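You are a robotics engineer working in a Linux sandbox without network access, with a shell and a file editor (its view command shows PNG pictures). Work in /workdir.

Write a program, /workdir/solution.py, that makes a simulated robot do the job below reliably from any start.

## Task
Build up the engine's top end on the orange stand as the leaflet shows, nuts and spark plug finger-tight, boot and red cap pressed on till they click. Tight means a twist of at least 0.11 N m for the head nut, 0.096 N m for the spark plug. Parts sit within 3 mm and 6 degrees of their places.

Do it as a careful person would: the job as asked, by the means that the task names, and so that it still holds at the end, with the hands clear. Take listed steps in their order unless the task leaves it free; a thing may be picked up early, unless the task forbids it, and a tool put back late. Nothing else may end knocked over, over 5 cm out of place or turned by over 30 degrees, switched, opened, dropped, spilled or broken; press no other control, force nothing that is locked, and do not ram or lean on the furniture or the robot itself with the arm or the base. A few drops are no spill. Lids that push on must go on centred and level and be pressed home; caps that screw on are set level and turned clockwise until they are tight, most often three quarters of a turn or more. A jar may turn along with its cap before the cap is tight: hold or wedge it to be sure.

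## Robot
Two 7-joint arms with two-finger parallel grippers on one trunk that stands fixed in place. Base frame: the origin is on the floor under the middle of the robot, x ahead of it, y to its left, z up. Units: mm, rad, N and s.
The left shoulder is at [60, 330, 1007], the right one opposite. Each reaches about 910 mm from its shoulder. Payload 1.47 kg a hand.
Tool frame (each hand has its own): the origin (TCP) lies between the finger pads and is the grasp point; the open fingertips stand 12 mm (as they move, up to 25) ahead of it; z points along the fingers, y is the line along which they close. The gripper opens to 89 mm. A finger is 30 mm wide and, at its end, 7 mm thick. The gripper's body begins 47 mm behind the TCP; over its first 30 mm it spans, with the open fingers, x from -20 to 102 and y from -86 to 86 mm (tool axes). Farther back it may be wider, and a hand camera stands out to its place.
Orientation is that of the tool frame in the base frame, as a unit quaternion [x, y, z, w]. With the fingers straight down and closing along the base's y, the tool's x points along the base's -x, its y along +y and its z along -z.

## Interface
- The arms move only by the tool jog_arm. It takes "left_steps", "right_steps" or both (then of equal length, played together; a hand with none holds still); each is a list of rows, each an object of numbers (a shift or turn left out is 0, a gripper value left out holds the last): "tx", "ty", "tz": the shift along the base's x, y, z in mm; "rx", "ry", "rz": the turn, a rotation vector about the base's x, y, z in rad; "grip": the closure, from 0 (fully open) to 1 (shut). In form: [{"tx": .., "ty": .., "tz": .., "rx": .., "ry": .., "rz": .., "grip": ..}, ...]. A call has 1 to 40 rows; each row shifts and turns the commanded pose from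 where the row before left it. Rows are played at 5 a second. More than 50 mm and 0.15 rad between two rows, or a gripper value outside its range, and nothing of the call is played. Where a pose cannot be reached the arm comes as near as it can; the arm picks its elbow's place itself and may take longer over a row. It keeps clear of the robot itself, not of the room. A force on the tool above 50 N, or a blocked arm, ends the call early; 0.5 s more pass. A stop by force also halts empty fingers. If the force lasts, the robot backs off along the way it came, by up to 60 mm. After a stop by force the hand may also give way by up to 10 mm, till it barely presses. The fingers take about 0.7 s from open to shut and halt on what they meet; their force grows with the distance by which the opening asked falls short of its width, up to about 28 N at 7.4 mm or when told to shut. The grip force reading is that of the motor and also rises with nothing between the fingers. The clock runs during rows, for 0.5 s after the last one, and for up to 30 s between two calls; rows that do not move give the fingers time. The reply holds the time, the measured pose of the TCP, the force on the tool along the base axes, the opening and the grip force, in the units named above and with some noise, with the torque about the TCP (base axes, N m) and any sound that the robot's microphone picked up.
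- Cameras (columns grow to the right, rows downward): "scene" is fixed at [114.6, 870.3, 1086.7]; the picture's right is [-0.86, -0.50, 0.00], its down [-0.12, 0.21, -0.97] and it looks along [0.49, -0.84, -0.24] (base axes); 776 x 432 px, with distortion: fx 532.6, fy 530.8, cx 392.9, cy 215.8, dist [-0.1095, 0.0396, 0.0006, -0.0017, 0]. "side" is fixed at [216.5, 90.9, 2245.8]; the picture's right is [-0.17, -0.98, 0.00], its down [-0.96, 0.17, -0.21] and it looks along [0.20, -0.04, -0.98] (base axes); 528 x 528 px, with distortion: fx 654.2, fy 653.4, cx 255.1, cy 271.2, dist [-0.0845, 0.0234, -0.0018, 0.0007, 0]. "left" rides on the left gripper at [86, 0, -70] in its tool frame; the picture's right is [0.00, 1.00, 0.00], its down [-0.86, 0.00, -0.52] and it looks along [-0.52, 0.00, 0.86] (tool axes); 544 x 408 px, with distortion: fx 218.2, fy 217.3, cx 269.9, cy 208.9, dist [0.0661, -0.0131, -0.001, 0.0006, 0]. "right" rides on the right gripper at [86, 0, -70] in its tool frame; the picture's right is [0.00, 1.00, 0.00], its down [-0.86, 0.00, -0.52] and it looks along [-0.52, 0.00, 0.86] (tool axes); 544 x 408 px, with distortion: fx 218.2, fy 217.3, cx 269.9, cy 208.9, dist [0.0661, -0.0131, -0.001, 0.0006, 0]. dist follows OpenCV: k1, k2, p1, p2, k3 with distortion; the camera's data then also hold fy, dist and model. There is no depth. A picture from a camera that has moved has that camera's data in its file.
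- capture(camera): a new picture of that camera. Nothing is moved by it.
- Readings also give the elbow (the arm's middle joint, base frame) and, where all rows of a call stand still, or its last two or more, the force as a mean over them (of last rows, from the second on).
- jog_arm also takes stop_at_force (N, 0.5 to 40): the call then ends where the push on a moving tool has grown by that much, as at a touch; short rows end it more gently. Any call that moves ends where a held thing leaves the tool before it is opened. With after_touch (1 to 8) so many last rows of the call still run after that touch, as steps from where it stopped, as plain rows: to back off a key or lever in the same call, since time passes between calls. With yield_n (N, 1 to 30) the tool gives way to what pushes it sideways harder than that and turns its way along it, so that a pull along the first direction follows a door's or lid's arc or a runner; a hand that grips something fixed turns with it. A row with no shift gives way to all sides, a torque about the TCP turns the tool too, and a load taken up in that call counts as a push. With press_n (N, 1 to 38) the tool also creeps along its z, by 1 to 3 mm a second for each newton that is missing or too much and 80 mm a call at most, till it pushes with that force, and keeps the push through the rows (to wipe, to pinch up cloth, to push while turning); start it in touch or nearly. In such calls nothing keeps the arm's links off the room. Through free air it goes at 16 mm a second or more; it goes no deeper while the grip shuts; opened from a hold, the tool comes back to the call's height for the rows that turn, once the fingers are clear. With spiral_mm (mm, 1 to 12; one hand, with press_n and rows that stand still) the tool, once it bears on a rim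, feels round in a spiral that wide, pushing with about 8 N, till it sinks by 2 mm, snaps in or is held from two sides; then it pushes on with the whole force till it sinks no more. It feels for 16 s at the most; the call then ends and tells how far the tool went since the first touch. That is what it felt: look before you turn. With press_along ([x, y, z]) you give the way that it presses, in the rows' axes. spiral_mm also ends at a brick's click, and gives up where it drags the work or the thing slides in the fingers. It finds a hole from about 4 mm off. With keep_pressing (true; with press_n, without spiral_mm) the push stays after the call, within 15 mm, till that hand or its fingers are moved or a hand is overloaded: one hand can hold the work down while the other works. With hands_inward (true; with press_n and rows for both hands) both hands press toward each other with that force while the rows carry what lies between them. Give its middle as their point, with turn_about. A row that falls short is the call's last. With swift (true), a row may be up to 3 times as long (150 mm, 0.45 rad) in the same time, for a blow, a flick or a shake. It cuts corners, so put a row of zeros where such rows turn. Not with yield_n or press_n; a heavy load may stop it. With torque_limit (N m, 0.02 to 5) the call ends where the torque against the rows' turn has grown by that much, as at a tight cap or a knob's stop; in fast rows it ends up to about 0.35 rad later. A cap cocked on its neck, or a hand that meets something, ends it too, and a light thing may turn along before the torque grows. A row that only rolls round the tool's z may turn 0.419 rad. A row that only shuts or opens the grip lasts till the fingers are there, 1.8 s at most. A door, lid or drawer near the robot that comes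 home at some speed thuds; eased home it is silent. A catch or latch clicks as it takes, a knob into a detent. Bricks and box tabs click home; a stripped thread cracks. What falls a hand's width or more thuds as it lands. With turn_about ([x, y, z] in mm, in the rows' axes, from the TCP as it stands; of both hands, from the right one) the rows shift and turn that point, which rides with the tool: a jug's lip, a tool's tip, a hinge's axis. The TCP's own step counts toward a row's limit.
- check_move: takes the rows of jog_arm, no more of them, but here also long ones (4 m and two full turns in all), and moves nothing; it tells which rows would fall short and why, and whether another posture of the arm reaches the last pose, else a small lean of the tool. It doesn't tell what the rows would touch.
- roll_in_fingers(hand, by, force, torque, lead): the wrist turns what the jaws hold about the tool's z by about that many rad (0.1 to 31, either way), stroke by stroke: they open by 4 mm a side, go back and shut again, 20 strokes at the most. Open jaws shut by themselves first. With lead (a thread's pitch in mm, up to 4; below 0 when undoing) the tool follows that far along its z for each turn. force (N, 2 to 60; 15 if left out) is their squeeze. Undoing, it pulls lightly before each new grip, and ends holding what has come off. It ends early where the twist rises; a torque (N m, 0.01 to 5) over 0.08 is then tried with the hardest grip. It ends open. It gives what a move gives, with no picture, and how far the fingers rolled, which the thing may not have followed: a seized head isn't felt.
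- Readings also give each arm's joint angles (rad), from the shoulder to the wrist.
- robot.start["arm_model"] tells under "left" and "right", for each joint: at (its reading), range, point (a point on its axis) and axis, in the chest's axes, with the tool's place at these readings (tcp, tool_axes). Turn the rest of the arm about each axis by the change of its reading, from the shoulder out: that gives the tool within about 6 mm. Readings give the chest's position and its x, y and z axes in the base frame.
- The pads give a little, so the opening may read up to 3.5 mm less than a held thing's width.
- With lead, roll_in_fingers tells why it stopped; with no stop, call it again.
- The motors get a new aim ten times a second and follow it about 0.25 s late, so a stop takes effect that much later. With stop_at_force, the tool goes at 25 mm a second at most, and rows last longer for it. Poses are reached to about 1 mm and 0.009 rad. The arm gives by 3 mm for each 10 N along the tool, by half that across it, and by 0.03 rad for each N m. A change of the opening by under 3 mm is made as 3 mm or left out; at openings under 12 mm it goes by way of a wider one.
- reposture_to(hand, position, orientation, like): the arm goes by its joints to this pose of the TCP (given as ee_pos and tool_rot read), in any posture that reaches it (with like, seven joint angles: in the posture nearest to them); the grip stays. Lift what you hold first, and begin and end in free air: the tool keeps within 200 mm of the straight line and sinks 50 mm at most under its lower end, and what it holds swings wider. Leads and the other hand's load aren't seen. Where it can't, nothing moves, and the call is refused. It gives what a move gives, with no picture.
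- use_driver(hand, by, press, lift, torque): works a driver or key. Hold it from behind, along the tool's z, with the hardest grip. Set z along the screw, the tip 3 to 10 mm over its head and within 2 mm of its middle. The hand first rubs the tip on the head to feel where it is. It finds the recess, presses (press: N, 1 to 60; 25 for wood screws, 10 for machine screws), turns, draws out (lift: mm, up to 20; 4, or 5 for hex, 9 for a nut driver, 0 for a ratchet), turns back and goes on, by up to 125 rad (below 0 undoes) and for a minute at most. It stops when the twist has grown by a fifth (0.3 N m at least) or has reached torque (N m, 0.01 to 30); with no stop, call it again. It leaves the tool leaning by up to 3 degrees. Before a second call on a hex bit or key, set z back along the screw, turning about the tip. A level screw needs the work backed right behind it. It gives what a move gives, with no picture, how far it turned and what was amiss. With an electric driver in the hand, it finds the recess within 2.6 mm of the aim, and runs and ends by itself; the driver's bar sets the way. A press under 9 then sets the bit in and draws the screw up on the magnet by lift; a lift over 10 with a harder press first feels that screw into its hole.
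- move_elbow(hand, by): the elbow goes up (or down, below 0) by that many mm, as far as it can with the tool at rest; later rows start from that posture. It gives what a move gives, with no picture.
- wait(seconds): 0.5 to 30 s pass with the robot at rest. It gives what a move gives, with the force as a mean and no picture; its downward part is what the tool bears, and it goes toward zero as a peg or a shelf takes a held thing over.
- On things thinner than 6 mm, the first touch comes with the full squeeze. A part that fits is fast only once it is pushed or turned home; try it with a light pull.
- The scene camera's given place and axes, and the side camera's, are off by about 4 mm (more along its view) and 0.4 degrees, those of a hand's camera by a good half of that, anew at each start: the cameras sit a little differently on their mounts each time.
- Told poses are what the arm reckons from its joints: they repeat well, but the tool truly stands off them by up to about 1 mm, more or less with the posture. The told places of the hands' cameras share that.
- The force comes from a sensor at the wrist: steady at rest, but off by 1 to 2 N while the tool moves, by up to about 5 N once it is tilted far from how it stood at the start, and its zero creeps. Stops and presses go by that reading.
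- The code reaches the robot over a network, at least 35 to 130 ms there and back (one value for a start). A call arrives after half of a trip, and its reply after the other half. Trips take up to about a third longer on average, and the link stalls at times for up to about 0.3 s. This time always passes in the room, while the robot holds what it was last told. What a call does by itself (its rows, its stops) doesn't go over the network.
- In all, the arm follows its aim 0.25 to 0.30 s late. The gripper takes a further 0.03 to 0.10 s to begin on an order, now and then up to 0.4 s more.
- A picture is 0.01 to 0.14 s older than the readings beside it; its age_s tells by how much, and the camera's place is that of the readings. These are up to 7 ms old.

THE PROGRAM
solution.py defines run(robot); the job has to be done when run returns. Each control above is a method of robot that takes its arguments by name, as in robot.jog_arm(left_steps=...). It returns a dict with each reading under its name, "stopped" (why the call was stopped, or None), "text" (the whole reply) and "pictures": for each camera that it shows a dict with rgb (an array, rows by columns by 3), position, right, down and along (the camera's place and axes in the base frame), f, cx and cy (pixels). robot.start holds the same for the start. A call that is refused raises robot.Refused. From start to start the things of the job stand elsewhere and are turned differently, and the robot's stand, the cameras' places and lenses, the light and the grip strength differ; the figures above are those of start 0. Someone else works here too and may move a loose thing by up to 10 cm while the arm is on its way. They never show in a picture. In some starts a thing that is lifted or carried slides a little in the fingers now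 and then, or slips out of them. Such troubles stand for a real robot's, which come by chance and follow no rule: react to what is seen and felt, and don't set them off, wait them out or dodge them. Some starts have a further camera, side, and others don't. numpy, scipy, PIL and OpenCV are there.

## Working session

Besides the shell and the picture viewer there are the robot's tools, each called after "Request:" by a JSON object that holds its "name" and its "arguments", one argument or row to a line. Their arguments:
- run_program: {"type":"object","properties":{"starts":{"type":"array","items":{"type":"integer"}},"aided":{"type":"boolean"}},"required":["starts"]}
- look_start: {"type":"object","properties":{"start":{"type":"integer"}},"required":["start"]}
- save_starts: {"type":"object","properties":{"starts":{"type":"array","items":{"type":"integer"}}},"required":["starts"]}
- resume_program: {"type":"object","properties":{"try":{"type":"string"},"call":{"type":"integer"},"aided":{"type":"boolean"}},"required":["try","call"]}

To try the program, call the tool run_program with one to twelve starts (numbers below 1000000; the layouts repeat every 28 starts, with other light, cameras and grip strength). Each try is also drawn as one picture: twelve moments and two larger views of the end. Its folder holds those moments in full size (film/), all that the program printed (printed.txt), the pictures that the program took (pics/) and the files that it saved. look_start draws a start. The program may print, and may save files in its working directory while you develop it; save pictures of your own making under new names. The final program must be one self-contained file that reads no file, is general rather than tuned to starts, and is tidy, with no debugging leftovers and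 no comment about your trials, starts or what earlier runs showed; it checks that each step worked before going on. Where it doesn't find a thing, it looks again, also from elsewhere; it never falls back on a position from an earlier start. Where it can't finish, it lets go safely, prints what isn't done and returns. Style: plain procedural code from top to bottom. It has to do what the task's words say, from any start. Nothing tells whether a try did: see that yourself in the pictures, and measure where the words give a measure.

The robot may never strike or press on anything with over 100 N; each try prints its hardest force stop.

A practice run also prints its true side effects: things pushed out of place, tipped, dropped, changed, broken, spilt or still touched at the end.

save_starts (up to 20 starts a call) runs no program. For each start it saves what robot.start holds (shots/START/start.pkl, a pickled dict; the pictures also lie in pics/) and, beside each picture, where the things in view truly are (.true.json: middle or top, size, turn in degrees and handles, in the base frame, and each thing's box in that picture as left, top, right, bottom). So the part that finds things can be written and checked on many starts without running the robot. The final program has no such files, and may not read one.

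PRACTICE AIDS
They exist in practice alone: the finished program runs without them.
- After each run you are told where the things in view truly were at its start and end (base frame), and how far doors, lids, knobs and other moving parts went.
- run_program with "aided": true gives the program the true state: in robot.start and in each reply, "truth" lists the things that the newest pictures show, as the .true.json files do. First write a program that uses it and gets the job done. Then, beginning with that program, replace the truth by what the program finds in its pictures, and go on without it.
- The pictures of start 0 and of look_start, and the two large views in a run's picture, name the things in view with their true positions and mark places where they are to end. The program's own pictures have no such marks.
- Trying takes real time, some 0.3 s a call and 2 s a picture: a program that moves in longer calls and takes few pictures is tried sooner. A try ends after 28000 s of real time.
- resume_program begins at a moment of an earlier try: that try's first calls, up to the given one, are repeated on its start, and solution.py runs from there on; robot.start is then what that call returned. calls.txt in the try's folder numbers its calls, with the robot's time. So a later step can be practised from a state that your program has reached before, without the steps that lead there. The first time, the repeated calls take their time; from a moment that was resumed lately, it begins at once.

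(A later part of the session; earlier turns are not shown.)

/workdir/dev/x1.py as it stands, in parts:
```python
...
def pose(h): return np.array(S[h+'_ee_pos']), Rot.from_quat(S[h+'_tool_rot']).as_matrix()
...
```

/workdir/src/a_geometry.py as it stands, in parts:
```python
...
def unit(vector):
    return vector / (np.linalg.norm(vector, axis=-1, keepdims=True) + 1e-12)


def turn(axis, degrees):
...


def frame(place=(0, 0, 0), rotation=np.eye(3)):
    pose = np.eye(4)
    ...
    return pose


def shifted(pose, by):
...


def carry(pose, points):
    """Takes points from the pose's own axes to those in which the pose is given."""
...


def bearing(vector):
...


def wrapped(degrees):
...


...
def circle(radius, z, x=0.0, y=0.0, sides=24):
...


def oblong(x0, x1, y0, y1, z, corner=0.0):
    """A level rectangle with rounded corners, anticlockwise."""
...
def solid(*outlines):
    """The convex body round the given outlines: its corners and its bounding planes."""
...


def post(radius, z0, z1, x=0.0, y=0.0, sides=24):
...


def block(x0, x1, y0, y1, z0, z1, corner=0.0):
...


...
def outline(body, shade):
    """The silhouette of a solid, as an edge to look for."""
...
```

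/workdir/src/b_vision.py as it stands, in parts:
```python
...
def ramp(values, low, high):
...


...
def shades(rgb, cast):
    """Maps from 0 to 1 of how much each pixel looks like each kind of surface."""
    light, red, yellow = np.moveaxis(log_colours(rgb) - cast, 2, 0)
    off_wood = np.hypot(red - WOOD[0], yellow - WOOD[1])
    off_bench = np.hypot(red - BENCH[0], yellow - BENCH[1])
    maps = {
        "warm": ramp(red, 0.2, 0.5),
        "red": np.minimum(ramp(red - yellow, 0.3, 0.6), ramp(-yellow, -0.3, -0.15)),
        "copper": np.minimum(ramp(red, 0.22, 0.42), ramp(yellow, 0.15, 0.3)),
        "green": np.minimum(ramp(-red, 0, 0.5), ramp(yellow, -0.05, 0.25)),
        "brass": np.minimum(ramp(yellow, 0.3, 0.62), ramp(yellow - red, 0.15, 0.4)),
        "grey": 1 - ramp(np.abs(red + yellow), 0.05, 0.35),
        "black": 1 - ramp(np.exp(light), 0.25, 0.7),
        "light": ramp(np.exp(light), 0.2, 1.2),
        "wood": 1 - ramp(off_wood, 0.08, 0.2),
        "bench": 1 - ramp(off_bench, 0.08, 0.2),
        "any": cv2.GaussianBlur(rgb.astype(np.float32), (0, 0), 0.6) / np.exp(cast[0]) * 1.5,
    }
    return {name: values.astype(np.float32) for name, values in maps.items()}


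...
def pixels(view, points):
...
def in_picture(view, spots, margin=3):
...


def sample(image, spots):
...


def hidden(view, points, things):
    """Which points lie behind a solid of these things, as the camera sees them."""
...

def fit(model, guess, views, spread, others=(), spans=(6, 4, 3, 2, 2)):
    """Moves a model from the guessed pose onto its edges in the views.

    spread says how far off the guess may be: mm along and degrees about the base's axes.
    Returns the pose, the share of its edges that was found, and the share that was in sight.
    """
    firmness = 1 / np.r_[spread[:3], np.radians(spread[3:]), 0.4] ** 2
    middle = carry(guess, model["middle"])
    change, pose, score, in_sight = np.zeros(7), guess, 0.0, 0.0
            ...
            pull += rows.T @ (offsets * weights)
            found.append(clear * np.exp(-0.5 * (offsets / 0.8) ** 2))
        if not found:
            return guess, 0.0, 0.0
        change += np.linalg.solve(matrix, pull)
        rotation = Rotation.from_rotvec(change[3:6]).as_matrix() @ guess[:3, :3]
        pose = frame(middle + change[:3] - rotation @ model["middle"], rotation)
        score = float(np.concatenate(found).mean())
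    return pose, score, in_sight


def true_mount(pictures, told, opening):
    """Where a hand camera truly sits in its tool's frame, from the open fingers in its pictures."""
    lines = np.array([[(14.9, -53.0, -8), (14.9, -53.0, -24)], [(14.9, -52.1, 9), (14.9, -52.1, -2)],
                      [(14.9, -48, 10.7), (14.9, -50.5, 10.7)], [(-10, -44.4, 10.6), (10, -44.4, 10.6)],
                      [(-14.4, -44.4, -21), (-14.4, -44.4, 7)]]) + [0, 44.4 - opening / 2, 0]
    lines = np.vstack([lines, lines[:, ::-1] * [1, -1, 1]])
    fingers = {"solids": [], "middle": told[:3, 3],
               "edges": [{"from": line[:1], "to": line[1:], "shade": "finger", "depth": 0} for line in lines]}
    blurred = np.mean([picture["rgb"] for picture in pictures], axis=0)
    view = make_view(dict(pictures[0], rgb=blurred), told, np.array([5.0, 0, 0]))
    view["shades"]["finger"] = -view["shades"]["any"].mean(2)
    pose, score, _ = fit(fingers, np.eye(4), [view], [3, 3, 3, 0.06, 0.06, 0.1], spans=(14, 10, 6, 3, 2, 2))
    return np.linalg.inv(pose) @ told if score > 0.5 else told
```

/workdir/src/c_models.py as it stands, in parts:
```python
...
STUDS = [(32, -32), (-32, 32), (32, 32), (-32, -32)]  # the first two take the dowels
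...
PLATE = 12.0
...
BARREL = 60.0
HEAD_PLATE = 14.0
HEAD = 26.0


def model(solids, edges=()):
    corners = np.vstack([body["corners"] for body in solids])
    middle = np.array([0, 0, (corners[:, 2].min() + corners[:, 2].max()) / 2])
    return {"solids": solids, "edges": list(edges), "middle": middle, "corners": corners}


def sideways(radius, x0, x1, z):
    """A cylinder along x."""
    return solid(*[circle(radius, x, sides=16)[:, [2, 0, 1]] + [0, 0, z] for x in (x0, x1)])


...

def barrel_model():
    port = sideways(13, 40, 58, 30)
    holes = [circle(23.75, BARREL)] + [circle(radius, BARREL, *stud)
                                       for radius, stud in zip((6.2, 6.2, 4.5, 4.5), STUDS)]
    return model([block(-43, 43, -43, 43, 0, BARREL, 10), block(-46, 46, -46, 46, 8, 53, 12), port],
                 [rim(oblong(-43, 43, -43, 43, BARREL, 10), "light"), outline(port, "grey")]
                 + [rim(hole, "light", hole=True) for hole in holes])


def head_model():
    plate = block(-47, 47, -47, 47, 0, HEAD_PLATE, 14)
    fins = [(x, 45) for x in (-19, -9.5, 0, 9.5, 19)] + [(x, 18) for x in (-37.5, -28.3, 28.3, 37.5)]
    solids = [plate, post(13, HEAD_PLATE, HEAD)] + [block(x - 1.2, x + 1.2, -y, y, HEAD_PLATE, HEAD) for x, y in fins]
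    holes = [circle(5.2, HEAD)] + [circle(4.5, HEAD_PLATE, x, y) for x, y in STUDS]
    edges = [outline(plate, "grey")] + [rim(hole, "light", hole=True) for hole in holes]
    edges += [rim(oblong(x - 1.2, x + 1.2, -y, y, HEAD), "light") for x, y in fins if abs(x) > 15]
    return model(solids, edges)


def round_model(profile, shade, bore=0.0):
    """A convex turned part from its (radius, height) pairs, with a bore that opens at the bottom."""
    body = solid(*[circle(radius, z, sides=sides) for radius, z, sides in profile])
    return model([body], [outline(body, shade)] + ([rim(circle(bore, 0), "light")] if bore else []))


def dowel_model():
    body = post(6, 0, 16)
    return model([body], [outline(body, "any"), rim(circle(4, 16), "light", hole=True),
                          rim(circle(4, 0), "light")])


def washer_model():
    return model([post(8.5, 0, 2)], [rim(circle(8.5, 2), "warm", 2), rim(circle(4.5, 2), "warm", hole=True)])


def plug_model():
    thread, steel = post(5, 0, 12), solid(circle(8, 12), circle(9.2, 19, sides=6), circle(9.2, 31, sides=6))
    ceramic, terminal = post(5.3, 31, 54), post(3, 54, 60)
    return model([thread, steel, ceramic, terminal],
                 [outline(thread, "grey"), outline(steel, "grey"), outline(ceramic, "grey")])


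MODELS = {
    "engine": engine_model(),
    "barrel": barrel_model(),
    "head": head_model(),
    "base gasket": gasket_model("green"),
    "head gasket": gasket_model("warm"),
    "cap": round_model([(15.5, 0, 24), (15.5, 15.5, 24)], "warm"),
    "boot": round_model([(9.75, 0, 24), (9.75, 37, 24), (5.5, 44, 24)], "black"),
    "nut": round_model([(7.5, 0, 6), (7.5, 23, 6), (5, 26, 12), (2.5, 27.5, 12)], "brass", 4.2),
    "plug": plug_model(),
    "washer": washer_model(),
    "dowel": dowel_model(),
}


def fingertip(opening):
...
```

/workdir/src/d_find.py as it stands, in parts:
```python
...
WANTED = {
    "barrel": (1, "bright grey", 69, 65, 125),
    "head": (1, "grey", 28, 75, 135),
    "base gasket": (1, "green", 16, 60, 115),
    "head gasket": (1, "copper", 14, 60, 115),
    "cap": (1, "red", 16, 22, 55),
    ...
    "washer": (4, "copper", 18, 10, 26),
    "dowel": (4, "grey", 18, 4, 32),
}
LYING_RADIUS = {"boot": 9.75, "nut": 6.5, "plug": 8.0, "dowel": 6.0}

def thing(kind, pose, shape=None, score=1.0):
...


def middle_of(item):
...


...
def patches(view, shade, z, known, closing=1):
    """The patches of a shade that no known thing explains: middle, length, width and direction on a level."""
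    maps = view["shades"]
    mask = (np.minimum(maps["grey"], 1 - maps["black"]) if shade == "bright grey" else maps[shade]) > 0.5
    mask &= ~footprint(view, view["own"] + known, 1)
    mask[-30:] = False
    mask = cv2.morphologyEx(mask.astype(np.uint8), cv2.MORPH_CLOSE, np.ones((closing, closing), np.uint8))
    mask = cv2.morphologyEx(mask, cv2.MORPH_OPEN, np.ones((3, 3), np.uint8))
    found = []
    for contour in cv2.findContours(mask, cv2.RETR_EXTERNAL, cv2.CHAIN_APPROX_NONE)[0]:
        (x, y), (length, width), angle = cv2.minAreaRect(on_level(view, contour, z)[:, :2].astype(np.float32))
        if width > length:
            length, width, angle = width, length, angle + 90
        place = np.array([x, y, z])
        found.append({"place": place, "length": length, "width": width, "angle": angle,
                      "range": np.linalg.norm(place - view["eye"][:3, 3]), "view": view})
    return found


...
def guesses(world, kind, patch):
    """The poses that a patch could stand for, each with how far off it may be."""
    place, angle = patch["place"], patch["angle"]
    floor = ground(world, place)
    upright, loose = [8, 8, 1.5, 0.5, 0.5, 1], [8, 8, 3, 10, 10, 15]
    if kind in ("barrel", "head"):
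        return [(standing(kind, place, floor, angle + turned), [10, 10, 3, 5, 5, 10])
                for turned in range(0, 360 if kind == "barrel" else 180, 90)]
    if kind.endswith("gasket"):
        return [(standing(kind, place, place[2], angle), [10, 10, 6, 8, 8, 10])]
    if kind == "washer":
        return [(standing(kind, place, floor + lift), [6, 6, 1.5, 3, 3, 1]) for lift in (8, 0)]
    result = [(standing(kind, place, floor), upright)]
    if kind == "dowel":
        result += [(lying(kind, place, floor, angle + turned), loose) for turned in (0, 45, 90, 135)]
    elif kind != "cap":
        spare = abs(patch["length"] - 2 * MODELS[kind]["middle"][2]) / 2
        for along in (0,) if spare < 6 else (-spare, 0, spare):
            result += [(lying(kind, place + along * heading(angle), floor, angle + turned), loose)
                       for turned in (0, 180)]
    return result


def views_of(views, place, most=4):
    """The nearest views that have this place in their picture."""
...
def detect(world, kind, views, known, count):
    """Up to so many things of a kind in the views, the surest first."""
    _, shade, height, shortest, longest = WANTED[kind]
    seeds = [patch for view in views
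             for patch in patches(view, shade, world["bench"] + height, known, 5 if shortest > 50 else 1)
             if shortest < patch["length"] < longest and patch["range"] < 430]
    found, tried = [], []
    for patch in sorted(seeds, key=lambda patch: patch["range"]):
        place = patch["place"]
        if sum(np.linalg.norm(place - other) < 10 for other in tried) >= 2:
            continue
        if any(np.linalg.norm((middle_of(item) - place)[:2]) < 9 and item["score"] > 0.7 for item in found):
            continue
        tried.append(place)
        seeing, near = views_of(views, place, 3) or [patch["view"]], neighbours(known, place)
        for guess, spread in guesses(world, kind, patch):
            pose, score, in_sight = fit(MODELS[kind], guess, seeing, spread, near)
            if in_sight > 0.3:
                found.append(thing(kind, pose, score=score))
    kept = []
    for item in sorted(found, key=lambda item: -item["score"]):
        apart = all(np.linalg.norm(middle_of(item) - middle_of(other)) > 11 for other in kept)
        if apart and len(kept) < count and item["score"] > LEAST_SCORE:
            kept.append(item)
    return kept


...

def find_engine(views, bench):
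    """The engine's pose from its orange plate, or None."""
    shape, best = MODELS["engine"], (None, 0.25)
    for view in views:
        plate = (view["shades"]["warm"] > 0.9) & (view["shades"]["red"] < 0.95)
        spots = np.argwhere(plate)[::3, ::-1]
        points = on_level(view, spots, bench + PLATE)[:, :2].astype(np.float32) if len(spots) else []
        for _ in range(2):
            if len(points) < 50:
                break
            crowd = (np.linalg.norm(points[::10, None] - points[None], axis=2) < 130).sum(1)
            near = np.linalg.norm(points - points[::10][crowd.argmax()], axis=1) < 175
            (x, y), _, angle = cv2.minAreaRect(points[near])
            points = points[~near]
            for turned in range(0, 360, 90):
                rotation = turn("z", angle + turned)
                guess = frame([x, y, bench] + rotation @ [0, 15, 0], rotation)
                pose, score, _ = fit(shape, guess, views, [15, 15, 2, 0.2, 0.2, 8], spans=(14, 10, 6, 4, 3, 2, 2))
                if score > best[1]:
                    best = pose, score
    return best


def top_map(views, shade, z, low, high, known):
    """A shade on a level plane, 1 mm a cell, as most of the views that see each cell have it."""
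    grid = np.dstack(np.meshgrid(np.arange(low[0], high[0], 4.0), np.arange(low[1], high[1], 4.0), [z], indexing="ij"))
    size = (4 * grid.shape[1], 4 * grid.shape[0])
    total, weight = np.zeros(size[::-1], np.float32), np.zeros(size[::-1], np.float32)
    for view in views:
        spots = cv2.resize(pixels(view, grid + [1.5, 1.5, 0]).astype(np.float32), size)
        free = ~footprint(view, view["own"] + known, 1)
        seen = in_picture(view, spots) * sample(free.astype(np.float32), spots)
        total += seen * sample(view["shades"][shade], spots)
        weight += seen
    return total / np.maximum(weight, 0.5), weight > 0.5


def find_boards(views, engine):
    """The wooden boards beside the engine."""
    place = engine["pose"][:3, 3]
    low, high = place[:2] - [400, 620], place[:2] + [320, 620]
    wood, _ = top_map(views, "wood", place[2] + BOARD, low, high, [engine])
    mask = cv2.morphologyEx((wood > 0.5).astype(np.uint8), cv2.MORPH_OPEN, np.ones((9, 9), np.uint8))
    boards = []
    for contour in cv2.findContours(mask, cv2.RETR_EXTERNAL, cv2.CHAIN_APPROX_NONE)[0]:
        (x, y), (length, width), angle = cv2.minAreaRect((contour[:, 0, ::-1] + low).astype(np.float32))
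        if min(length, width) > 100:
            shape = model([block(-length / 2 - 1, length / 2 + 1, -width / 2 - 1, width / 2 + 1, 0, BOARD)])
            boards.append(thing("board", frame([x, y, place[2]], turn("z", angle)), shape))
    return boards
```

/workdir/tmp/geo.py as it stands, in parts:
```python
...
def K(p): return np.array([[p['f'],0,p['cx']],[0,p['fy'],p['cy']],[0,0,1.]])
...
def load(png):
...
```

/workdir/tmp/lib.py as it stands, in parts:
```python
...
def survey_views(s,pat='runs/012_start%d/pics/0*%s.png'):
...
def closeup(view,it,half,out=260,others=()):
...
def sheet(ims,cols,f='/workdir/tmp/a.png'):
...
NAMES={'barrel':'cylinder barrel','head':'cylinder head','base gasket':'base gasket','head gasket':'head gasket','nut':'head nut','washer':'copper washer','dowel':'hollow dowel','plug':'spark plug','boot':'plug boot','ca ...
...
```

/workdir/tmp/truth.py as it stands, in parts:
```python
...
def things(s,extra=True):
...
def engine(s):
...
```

View /workdir/tmp/a.png

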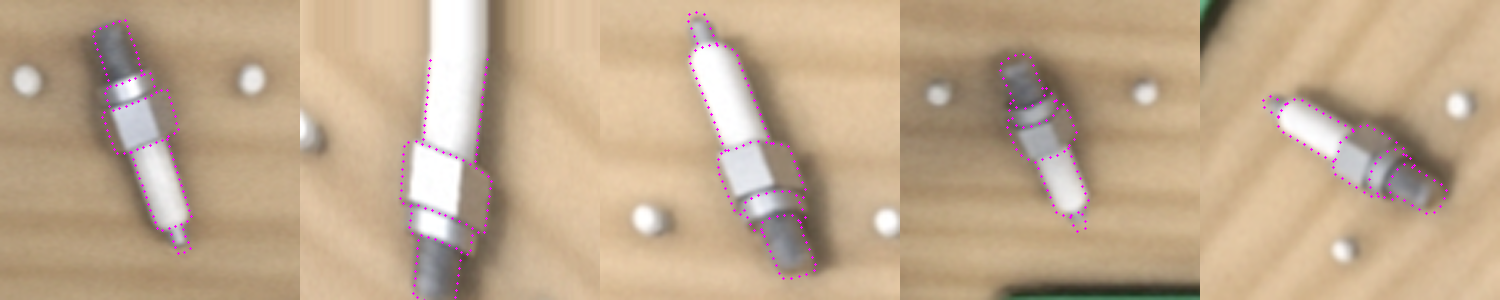

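```bash
cd /workdir; python - <<'EOF'
s=open('src/c_models.py').read()
a=s.index("def model(");b=s.index("def sideways")
s=s[:a]+'''def model(solids, edges=(), marks=()):
    corners = np.vstack([body["corners"] for body in solids])
    middle = np.array([0, 0, (corners[:, 2].min() + corners[:, 2].max()) / 2])
    return {"solids": solids, "edges": list(edges), "marks": list(marks), "middle": middle, "corners": corners}


def face_mark(points, shade, side=1):
    """Points of a level face that show a shade while that face is up."""
    return {"points": points, "normals": np.tile(UP * side, (len(points), 1)), "shade": shade}


def side_mark(radius, heights, shade):
    """Points round a cylinder; those on its upper side show a shade."""
    points = np.vstack([circle(radius, z, sides=12) for z in heights])
    return {"points": points, "normals": unit(points * [1, 1, 0]), "shade": shade}


'''+s[b:]
a=s.index("def barrel_model");b=s.index("def round_model")
s=s[:a]+'''def barrel_model():
    port = sideways(13, 40, 58, 30)
    port_top = np.array([[x, y, 30 + np.sqrt(169 - y * y)] for x in (52, 54, 56) for y in (-8, -4, 0, 4, 8)])
    holes = [circle(23.75, BARREL)] + [circle(radius, BARREL, *stud)
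                                       for radius, stud in zip((6.2, 6.2, 4.5, 4.5), STUDS)]
    edges = [rim(oblong(-43.2, 43.2, -43.2, 43.2, BARREL, 10), "light")]
    return model([block(-43, 43, -43, 43, 0, BARREL, 10), block(-46, 46, -46, 46, 8, 53, 12), port],
                 edges + [rim(hole, "light", hole=True) for hole in holes], [face_mark(port_top, "grey")])


def head_model():
    plate = block(-47.7, 47.7, -47.7, 47.7, 0, HEAD_PLATE, 15)
    fins = [(x, 46.5, HEAD) for x in (-19, -9.5, 0, 9.5, 19)] + [(x, 17, HEAD - 2) for x in (-38, -28.3, 28.3, 38)]
    solids = [plate, post(13, HEAD_PLATE, HEAD)] + [block(x - 1.2, x + 1.2, -y, y, HEAD_PLATE, z) for x, y, z in fins]
    holes = [circle(5.2, HEAD)] + [circle(4.5, HEAD_PLATE, x, y) for x, y in STUDS]
    edges = [outline(plate, "any")] + [rim(hole, "light", hole=True) for hole in holes]
    edges += [rim(oblong(x - 1.2, x + 1.2, -y, y, z), "light") for x, y, z in fins if abs(x) > 15]
    return model(solids, edges, [face_mark(circle(9, HEAD), "grey")])


'''+s[b:]
a=s.index("def dowel_model");b=s.index("def washer_model")
s=s[:a]+'''def dowel_model():
    body = post(5.8, 0, 16)
    marks = [side_mark(5.8, (4, 8, 12), "bright grey")]
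    for z, side in ((0, -1), (16, 1)):
        marks += [face_mark(circle(5.3, z, sides=12), "bright grey", side),
                  face_mark(circle(1.5, z, sides=12), "black", side)]
    return model([body], [outline(body, "any"), rim(circle(4, 16), "light", hole=True), rim(circle(4, 0), "light")],
                 marks)


'''+s[b:]
a=s.index("def plug_model");b=s.index("MODELS = {")
s=s[:a]+'''def plug_model():
    steel = [post(4.7, 0, 12.5), post(6.7, 12.5, 17.5), post(9.2, 17.5, 28, sides=6)]
    top = [post(5.3, 28, 51), post(2.2, 51, 60)]
    return model(steel + top, [outline(body, "any") for body in steel] + [outline(body, "grey") for body in top],
                 [side_mark(5.3, (33, 40, 47), "white"), side_mark(4.7, (3, 8), "grey")])


def holder_model(radius, height, bore=0.0):
    """A white pin or socket on a board."""
    body = post(radius, 0, height)
    edges = [outline(body, "grey")] + ([rim(circle(bore, height), "light", hole=True)] if bore else [])
    return model([body], edges, [face_mark(circle((radius + bore) / 2, height, sides=12), "white")])


'''+s[b:]
s=s.replace('''    "dowel": dowel_model(),
''','''    "dowel": dowel_model(),
    "socket": holder_model(9.5, 13, 5.5),
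    "pin": holder_model(3.3, 5),
''').replace("HEAD = 26.0","HEAD = 25.5")
open('src/c_models.py','w').write(s)

s=open('src/b_vision.py').read()
s=s.replace('''    return {name: values.astype''','''    maps["bright grey"] = np.minimum(maps["grey"], 1 - maps["black"])
    maps["white"] = np.minimum(maps["grey"], ramp(light, -0.3, 0.1))
    return {name: values.astype''')
s=s.replace('''def fit(model''','''def likeness(model, pose, views, others):
    """How well the model's marked surfaces have their shades in the views, from 0 to 1."""
    values = [np.full(3, 0.7 if model["marks"] else 1.0)]
    for mark, view in itertools.product(model["marks"], views):
        points = carry(pose, mark["points"][mark["normals"] @ pose[2, :3] > 0.7])
        points = points[in_picture(view, pixels(view, points))]
        points = points[~hidden(view, points, [{"model": model, "pose": pose}] + view["own"] + list(others))]
        if len(points):
            values.append(sample(view["shades"][mark["shade"]], pixels(view, points)[None])[0])
    return float(np.concatenate(values).mean())


def fit(model''').replace("    return pose, score, in_sight\n","    return pose, score * (0.3 + 0.7 * likeness(model, pose, views, others)), in_sight\n").replace('fingers = {"solids": [], ','fingers = {"solids": [], "marks": [], ')
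open('src/b_vision.py','w').write(s)
s=open('src/d_find.py').read()
s=s.replace('''    maps = view["shades"]
    mask = (np.minimum(maps["grey"], 1 - maps["black"]) if shade == "bright grey" else maps[shade]) > 0.5
''','''    mask = view["shades"][shade] > 0.5
''')
s=s.replace('''    "dowel": (4, "grey", 18, 4, 32),
''','''    "socket": (1, "white", 22, 14, 34),
    "dowel": (4, "grey", 18, 7, 32),
    "pin": (9, "white", 13, 3, 11),
''')
s=s.replace('''    if kind == "dowel":
        result +=''','''    if kind == "dowel" and patch["width"] > 7:
        result +=''').replace('elif kind != "cap":','elif kind in ("boot", "nut", "plug"):')
open('src/d_find.py','w').write(s)
EOF
cd tmp; cat > t1.py <<'EOF'
from lib import *
def one(s,V,EV):
    t0=time.time();pose,sc=find_engine(EV,740);e,a=TR.engine(s)
    print('start',s,'engine',pose[:3,3]-np.r_[e,740],wrapped(bearing(pose[:3,0])-np.degrees(a)).round(1),round(sc,2))
    E=thing('engine',pose);W={'bench':740,'boards':find_boards(V,E)}
    known=[E];T=TR.things(s);L=[]
    for k,w in WANTED.items():
        F=detect(W,k,V,known,w[0]+1);o=[]
        for i,it in enumerate(F):
            m=middle_of(it)+(it['pose'][:3,0]*6 if k=='barrel' else 0);c=[t for t in T if t['name']==NAMES.get(k)];t=min(c,key=lambda t:np.linalg.norm(t['centre']-m)) if c else None
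            tilt=np.degrees(np.arccos(it['pose'][2,2]));x='(%d)'%(100*it['score']) if i>=w[0] else '%d'%(100*it['score'])
            if t and np.linalg.norm(m-t['centre'])<15:
                d=m-t['centre'];da=wrapped(bearing(it['pose'][:3,2])-t['yaw']+90) if k=='nut' else wrapped(bearing(it['pose'][:3,0])-t['yaw'])
                da={'barrel':da,'nut':da,'head':wrapped(2*da)/2}.get(k,wrapped(4*da)/4 if 'gask' in k else 0)
                if np.abs(d).max()>2.5: x+=' d%s'%d.round()
                if abs(tilt-t['tilt'])>6: x+=' t%d/%d'%(tilt,t['tilt'])
                if abs(da)>5: x+=' a%d'%da
            elif k in('dowel','washer','barrel','head','base gasket','head gasket') and i<w[0]: x+=' FALSE%s'%m.round()
            elif k in('plug','boot') and abs(tilt-90)>12: x+=' t%d'%tilt
            o.append(x)
        L.append(k+' '+','.join(o));known+=F[:w[0]]
    print('   ',' | '.join(L),'%.0fs'%(time.time()-t0))
    pickle.dump((W,known),open(f'/workdir/tmp/w{s}.pkl','wb'))
if __name__=='__main__':
  for s in map(int,sys.argv[1:]): V=survey_views(s);one(s,V,V[4:6])
EOF
export OMP_NUM_THREADS=1 OPENBLAS_NUM_THREADS=1; python t1.py 0 1 2 3 4 5 > o1.txt & python t1.py 6 7 8 9 10 11 > o2.txt; wait; cat o1.txt o2.txt
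```

```text
start 0 engine [-5.98 63.66 -0.16] 0.2 0.36
    barrel 87 | head 77 | base gasket 81 | head gasket 68 | cap 87 | boot 33,(31) | nut 84,78,61 a176,54,(24) | plug 51,(20) t0 | washer 87,85,76,70 | socket 73 | dowel 50,46,42,38,(28) | pin 78,76,74,74,74,73,72,70 9s
start 1 engine [ 0.48 -2.23  0.63] -0.4 0.82
    barrel 80 | head 56,(47) d[-11.  -2.  -1.] | base gasket 82 | head gasket 69 | cap 89 | boot 58,(49) | nut 89,84 a-179,77 d[ 0. -0.  3.],66,(27) d[-3. 13.  0.] a-178 | plug 51,(26) t0 | washer 90,88,84,76 | socket 68 | dowel 55,50,46,39 d[ 1. -3. -1.],(23) | pin 71,69,64,64,64,62,60 7s
start 2 engine [ 1.77  0.01 -0.35] 0.0 0.8
    barrel 77 | head 73 | base gasket 82 | head gasket 55 | cap 76 | boot 93,(35) | nut 89,88,71 a177,65 | plug 56 | washer 54,44,36,31,(20) | socket 78 | dowel 56,55,45,45,(25) d[ -0.   5. -12.] t92/0 | pin 92,79,78,73,70,63,57,52,21 7s
start 3 engine [0.58 0.63 0.17] -0.4 0.78
    barrel 84 | head 75,(43) | base gasket 83 | head gasket 62 | cap 66 | boot 85,(39) | nut 87,79,71,67,(23) | plug 55,(28) | washer 87,67,63,60,(21) | socket 78 | dowel 51,50,28 d[ 0. -5. -6.] t79/0,27 d[ 3.  1. -0.] | pin 84,82,80,79,78,76,74,73 6s
start 4 engine [-0.2   0.22 -0.03] 0.2 0.74
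    barrel 86 | head 75,(41) | base gasket 81 | head gasket 62 | cap 80 | boot 86,(41) t0 | nut 89,87,80,80 t80/90 a179 | plug 51 | washer 93,92,91,90 | socket 73 | dowel 50,49,46,38,(26) | pin 89,89,86,85,78,76,75,75 6s
start 5 engine [1.75 1.64 0.14] 0.4 0.75
    barrel 71 | head 64 | base gasket 85 | head gasket 68 | cap 89 | boot 88,(32) t0 | nut 86,81,69,49 d[ 1.  1. -4.] t85/59 a-177 | plug 50 | washer 67,66,66,62 | socket 71 | dowel 40,40,34 d[ 0.  3. -1.],33 d[-0.  3. -1.] | pin 83,82,82,78,76,75,75,72 6sTraceback (most recent call last):
  File "/workdir/tmp/t1.py", line 25, in <module>
    for s in map(int,sys.argv[1:]): V=survey_views(s);one(s,V,V[4:6])
                                                      ~~~^^^^^^^^^^^^
  File "/workdir/tmp/t1.py", line 4, in one
    print('start',s,'engine',pose[:3,3]-np.r_[e,740],wrapped(bearing(pose[:3,0])-np.degrees(a)).round(1),round(sc,2))
                             ~~~~^^^^^^
TypeError: 'NoneType' object is not subscriptable
```

```bash
cd /workdir; python - <<'EOF'
s=open('src/c_models.py').read()
a=s.index("def face_mark");b=s.index("def sideways")
s=s[:a]+'''def face_mark(points, shade, side=1):
    """Points of a level face that show a shade to a camera which sees that face."""
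    return {"points": points, "normals": np.tile(UP * side, (len(points), 1)), "shade": shade, "upper": False}


def side_mark(radius, heights, shade):
    """Points round a shiny cylinder; only those on its upper side show the shade."""
    points = np.vstack([circle(radius, z, sides=12) for z in heights])
    return {"points": points, "normals": unit(points * [1, 1, 0]), "shade": shade, "upper": True}


'''+s[b:]
a=s.index("def round_model");b=s.index("def dowel_model")
s=s[:a]+'''def round_model(profile, shade, marks=()):
    """A convex turned part, from the radius, height and number of sides at each step of its profile."""
    body = solid(*[circle(radius, z, sides=sides) for radius, z, sides in profile])
    return model([body], [outline(body, shade)], marks)


'''+s[b:]
s=s.replace('''(2.5, 27.5, 12)], "brass", 4.2),''','''(2.5, 27.5, 12)], "brass",
                       [face_mark(circle(1.5, 0, sides=8), "black", -1), face_mark(circle(1.5, 27.5, sides=8), "brass")]),''')
open('src/c_models.py','w').write(s)

s=open('src/b_vision.py').read()
a=s.index("def likeness");b=s.index("def fit(model")
s=s[:a]+'''def likeness(model, pose, views, others, shifts=np.zeros((1, 3))):
    """How well the model's marked surfaces have their shades, from 0 to 1, for each shift of its pose."""
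    values = [np.full((len(shifts), 3), 0.7 if model["marks"] else 1.0)]
    for mark, view in itertools.product(model["marks"], views):
        points, normals = carry(pose, mark["points"]), mark["normals"] @ pose[:3, :3].T
        shown = (normals * unit(view["eye"][:3, 3] - points)).sum(1) > 0.25
        shown &= in_picture(view, pixels(view, points)) & (normals[:, 2] > 0.7 if mark["upper"] else True)
        points = points[shown]
        points = points[~hidden(view, points, [{"model": model, "pose": pose}] + view["own"] + list(others))]
        if len(points):
            values.append(sample(view["shades"][mark["shade"]], pixels(view, points + shifts[:, None])))
    return np.hstack(values).mean(1)


'''+s[b:]
s=s.replace("likeness(model, pose, views, others)), in_sight","likeness(model, pose, views, others)[0]), in_sight")
open('src/b_vision.py','w').write(s)

s=open('src/d_find.py').read()
s=s.replace('''            pose, score, in_sight = fit(MODELS[kind], guess, seeing, spread, near)
''','''            spans = (6, 4, 3, 2, 2)
            if kind in ("dowel", "plug"):
                match = likeness(MODELS[kind], guess, seeing, near, SHIFTS) - 0.005 * np.linalg.norm(SHIFTS, axis=1)
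                guess, spans = shifted(guess, SHIFTS[match.argmax()]), spans[2:]
            pose, score, in_sight = fit(MODELS[kind], guess, seeing, spread, near, spans)
''')
s=s.replace('''LYING_RADIUS =''','''SHIFTS = np.array(list(itertools.product(range(-9, 10), range(-9, 10), [0])), float)
LYING_RADIUS =''')
a=s.index("def find_engine");b=s.index("def top_map")
s=s[:a]+s[b:]
a=s.index("def find_boards")
s=s[:a]+'''def find_engine(views, bench, low, high):
    """The engine's pose and its score, from the orange plate that shows round it."""
    orange = np.max([top_map([view], "warm", bench + PLATE, low, high, [])[0] for view in views], axis=0)[::4, ::4]
    cells = np.dstack(np.meshgrid(*[np.arange(-140, 141, 4.0)] * 2, [0], indexing="ij"))
    matches = []
    for angle in range(0, 360, 5):
        x, y, _ = np.moveaxis(cells @ turn("z", angle), 2, 0)
        on_plate = (np.abs(x) < 75) & (np.abs(y + 15) < 77)
        covered = ((np.abs(x) < 50) & (np.abs(y) < 43)) | ((np.abs(x) < 24) & (y < 0))
        template = np.where(on_plate & ~covered, 1, -1 * ((np.abs(x) < 95) & (np.abs(y + 15) < 97)))
        match = cv2.filter2D(orange, -1, template.astype(np.float32), borderType=cv2.BORDER_CONSTANT)
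        matches.append((match.max(), angle, low + 4 * np.array(np.unravel_index(match.argmax(), match.shape))))
    fits = [fit(MODELS["engine"], frame(np.r_[place, bench], turn("z", angle)), views, [10, 10, 3, 0.1, 0.1, 6],
                spans=(10, 8, 6, 4, 3, 2, 2))[:2]
            for _, angle, place in sorted(matches, key=lambda match: -match[0])[:8]]
    return max(fits, key=lambda result: result[1])


'''+s[a:]
open('src/d_find.py','w').write(s)
s=open('tmp/t1.py').read()
s=s.replace("find_engine(EV,740)","find_engine(EV,740,np.array([300,-250]),np.array([1000,450]))")
open('tmp/t1.py','w').write(s)
EOF
cd tmp;export OMP_NUM_THREADS=1 OPENBLAS_NUM_THREADS=1; python t1.py 0 1 2 3 4 5 > o1.txt & python t1.py 6 7 8 9 10 11 > o2.txt; wait; cat o1.txt o2.txt | sed 's/| pin.* \([0-9]*s\)/\1/'
```

```text
start 0 engine [ 0.69 -0.24  0.33] 0.0 0.79
    barrel 88 | head 77 | base gasket 81 | head gasket 68 | cap 87 | boot 88,(53) | nut 72,70,52,36 | plug 50 | washer 87,85,76,70 | socket 73 | dowel 49,49,46,45,(24) 6s
start 1 engine [ 0.35 -2.12  0.67] -0.4 0.81
    barrel 80 | head 56,(47) d[-11.  -2.  -1.] | base gasket 82 | head gasket 69 | cap 89 | boot 58,(49) | nut 84,59,57 d[ 0. -0.  3.],55 | plug 38,(26) | washer 90,88,84,76 | socket 68 | dowel 56,54,50,50,(26) 6s
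start 2 engine [ 1.66  0.01 -0.41] 0.0 0.8
    barrel 77 | head 73 | base gasket 82 | head gasket 55 | cap 76 | boot 93,(35) | nut 86,74,68,59 | plug 53,(21) | washer 54,44,36,31,(20) | socket 78 | dowel 57,52,48,47,(32) d[-10.   2.  -3.] t89/0 6s
start 3 engine [0.47 0.68 0.08] -0.4 0.78
    barrel 84 | head 75,(43) | base gasket 83 | head gasket 62 | cap 66 | boot 85,(39) | nut 84,67,56,48,(20) | plug 53,(21) | washer 87,67,63,60,(21) | socket 78 | dowel 54,54,50,40 6s
start 4 engine [-0.2   0.19 -0.01] 0.2 0.73
    barrel 86 | head 75,(41) | base gasket 81 | head gasket 62 | cap 80 | boot 86,(41) t0 | nut 85,79,75,68 | plug 45,(20) | washer 93,92,91,90 | socket 73 | dowel 49,48,47,46,(25) 6s
start 5 engine [1.52 1.6  0.06] 0.4 0.75
    barrel 71 | head 64 | base gasket 85 | head gasket 68 | cap 89 | boot 88,(32) t0 | nut 72,66,46,32 d[ 1.  1. -4.] t86/59 a-177 | plug 27 | washer 67,66,66,62 | socket 71 | dowel 47,47,45,45 6s
start 6 engine [-1.53  1.51 -0.99] 0.6 0.69
    barrel 77 | head 69 | base gasket 79 | head gasket 47 d[ 3. -1.  1.] | cap 56 | boot 91,(34) | nut 74,60,57,44,(23) | plug 40,(21) | washer 86,68,68,62 | socket 72 | dowel 53,51,45,38 6s
start 7 engine [-0.53  0.93 -0.09] 0.3 0.8
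    barrel 90 | head 64 d[-1.  0. -3.],(25) d[-13.   7.   3.] | base gasket 85 | head gasket 42 d[-1. -2. -3.] | cap 82 | boot 81,(63) | nut 70,59,58 t97/90 | plug 55,(24) | washer 76,74,66,63,(27) | socket 74 | dowel 55,54,54,49 7s
start 8 engine [0.05 1.06 0.06] 0.3 0.81
    barrel 80 | head 76 | base gasket 81 | head gasket 56 | cap 64 | boot 76,(67) | nut 78,71,59,43 a-178 | plug 47,(21) t0 | washer 88,85,83,76,(25) | socket 82 | dowel 55,55,54,32 6s
start 9 engine [ 0.57  0.25 -0.37] 0.4 0.83
    barrel 77 | head 69 | base gasket 87 | head gasket 53 | cap 90 | boot 95,(38) | nut 71,68,64 t82/90 a176,63 | plug 47 | washer 55,54,40,32 | socket 75 | dowel 54,54,51,45 6s
start 10 engine [ 0.75 -0.95  0.35] -0.2 0.77
    barrel  | head 68 | base gasket 82 | head gasket 53 d[ 0. -0. -3.] | cap 85 | boot 72,(32) | nut 74,72,65,43 a-179,(21) | plug 44,(21) | washer 88,86,72,69,(21) | socket 69 | dowel 51,46,43,42 7s
start 11 engine [ 1.85  0.54 -0.39] 0.4 0.82
    barrel 83 | head 69 | base gasket 84 | head gasket 56 | cap 83 | boot 89,(44) | nut 76,59,57 d[3. 1. 1.] a179,54,(25) | plug 53,(23) t0 | washer 88,67,61,58 | socket 83 | dowel 55,54,52,33 7s
```

```bash
cd /workdir/tmp; cat > t2.py <<'EOF'
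from lib import *
o=[]
for s,k,i,h in [(5,'nut',3,25),(8,'nut',3,25),(9,'nut',2,25),(10,'nut',3,25),(11,'nut',2,25),(5,'plug',0,42),(7,'head gasket',0,60),(1,'boot',0,36)]:
    V=survey_views(s);W,K=pickle.load(open(f'w{s}.pkl','rb'));it=[t for t in K if t['kind']==k][i]
    v=views_of(V,middle_of(it),3);r=[closeup(x,it,h,230,K[:1]) for x in v];o+=r+[r[0]*0]*(3-len(r))
sheet(o,6)
EOF
python t2.py
```

```text
(no output)
```

View /workdir/tmp/a.png

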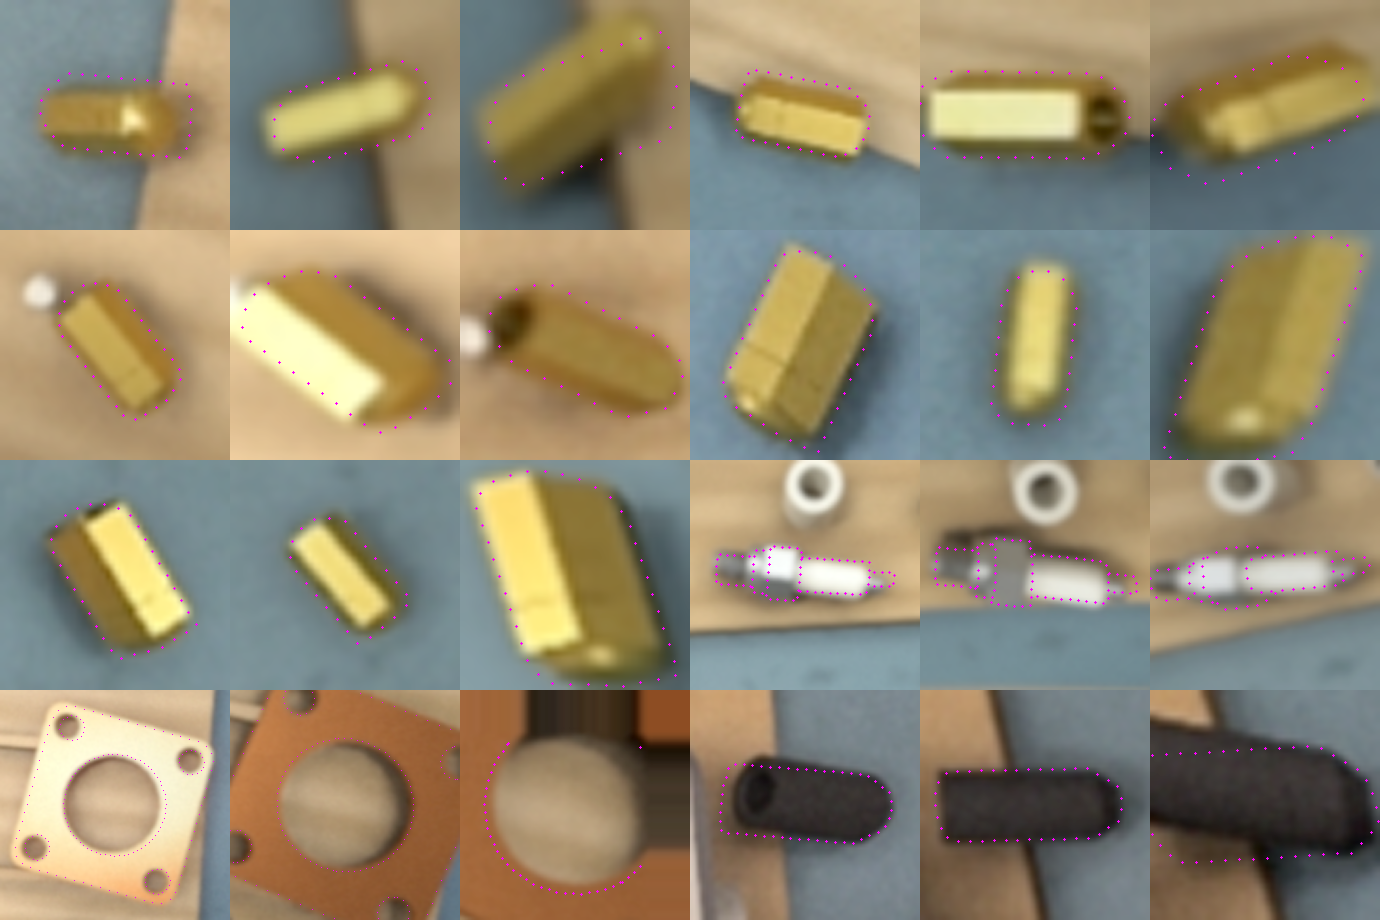

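```bash
cd /workdir/tmp; cat > t5.py <<'EOF'
from lib import *
o=[[],[]]
for s in (1,4,6,9):
    V=survey_views(s);W,K=pickle.load(open(f'w{s}.pkl','rb'))
    for v in V: v['shades']['lum']=v['shades']['any'].mean(2)
    e=K[0]['pose'][:2,3];B=sorted([b for b in W['boards'] if np.linalg.norm(b['pose'][:2,3]-e)<350],key=lambda b:-b['pose'][1,3])
    for i,b in enumerate(B[:2]):
        a=wrapped(4*bearing(b['pose'][:3,0]))/4;P=frame(b['pose'][:3,3],turn('z',a));c=P[:2,3].round()
        m,_=top_map(V,'lum',753,c-170,c+170,[]);m=cv2.warpAffine(m,cv2.getRotationMatrix2D((170,170),-a,1),(340,340))
        o[i].append(cv2.cvtColor((np.clip((m[::-1,::-1]-.6)/1.4,0,1)*255).astype(np.uint8),8))
        print(s,i,b['model']['corners'].max(0)[:2]*2,round(a,1),[(t['kind'][0],)+tuple(carry(np.linalg.inv(P),t['pose'][:3,3])[:2].round().astype(int).tolist()) for t in K if t['kind'] in('pin','socket','washer') and abs(carry(np.linalg.inv(P),t['pose'][:3,3])[:2]).max()<150])
sheet(o[0]+o[1],4)
EOF
python t5.py
```

```text
1 0 [304. 300.] 0.0 [('s', -108, -89), ('p', -45, -99), ('p', -45, -39), ('p', -45, 81)]
1 1 [300.16 300.79] -0.5 [('w', -35, 40), ('w', -35, -20), ('w', -35, -80), ('w', -35, 100), ('p', -100, -79), ('p', -100, 40), ('p', -99, 100), ('p', -100, -20)]
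4 0 [301. 300.] 0.0 [('s', -108, -90), ('p', -45, 20), ('p', -46, -40), ('p', -45, -100), ('p', -45, 80)]
4 1 [302. 300.] 0.0 [('w', -35, 39), ('w', -35, -81), ('w', -35, -21), ('w', -35, 100), ('p', -100, -80), ('p', -100, 39), ('p', -100, -20), ('p', -99, 99)]
6 0 [300.2  300.29] -0.3 [('s', -107, -89), ('p', -45, -99), ('p', -45, 80), ('p', -45, -39), ('p', -45, 21)]
6 1 [302.02 304.38] 0.3 [('w', -34, -20), ('w', -35, 100), ('w', -35, -81), ('w', -34, 40), ('p', -99, 41), ('p', -100, -20), ('p', -99, 101), ('p', -100, -81)]
9 0 [302.1  299.78] -0.3 [('s', -108, -90), ('p', -45, -99), ('p', -45, 20), ('p', -45, 80), ('p', -45, -40)]
9 1 [302.46 301.82] -2.0 [('w', -35, -20), ('w', -35, -80), ('w', -36, 100), ('w', -36, 41), ('p', -101, -79), ('p', -100, 101), ('p', -100, -21), ('p', -100, 40)]
```

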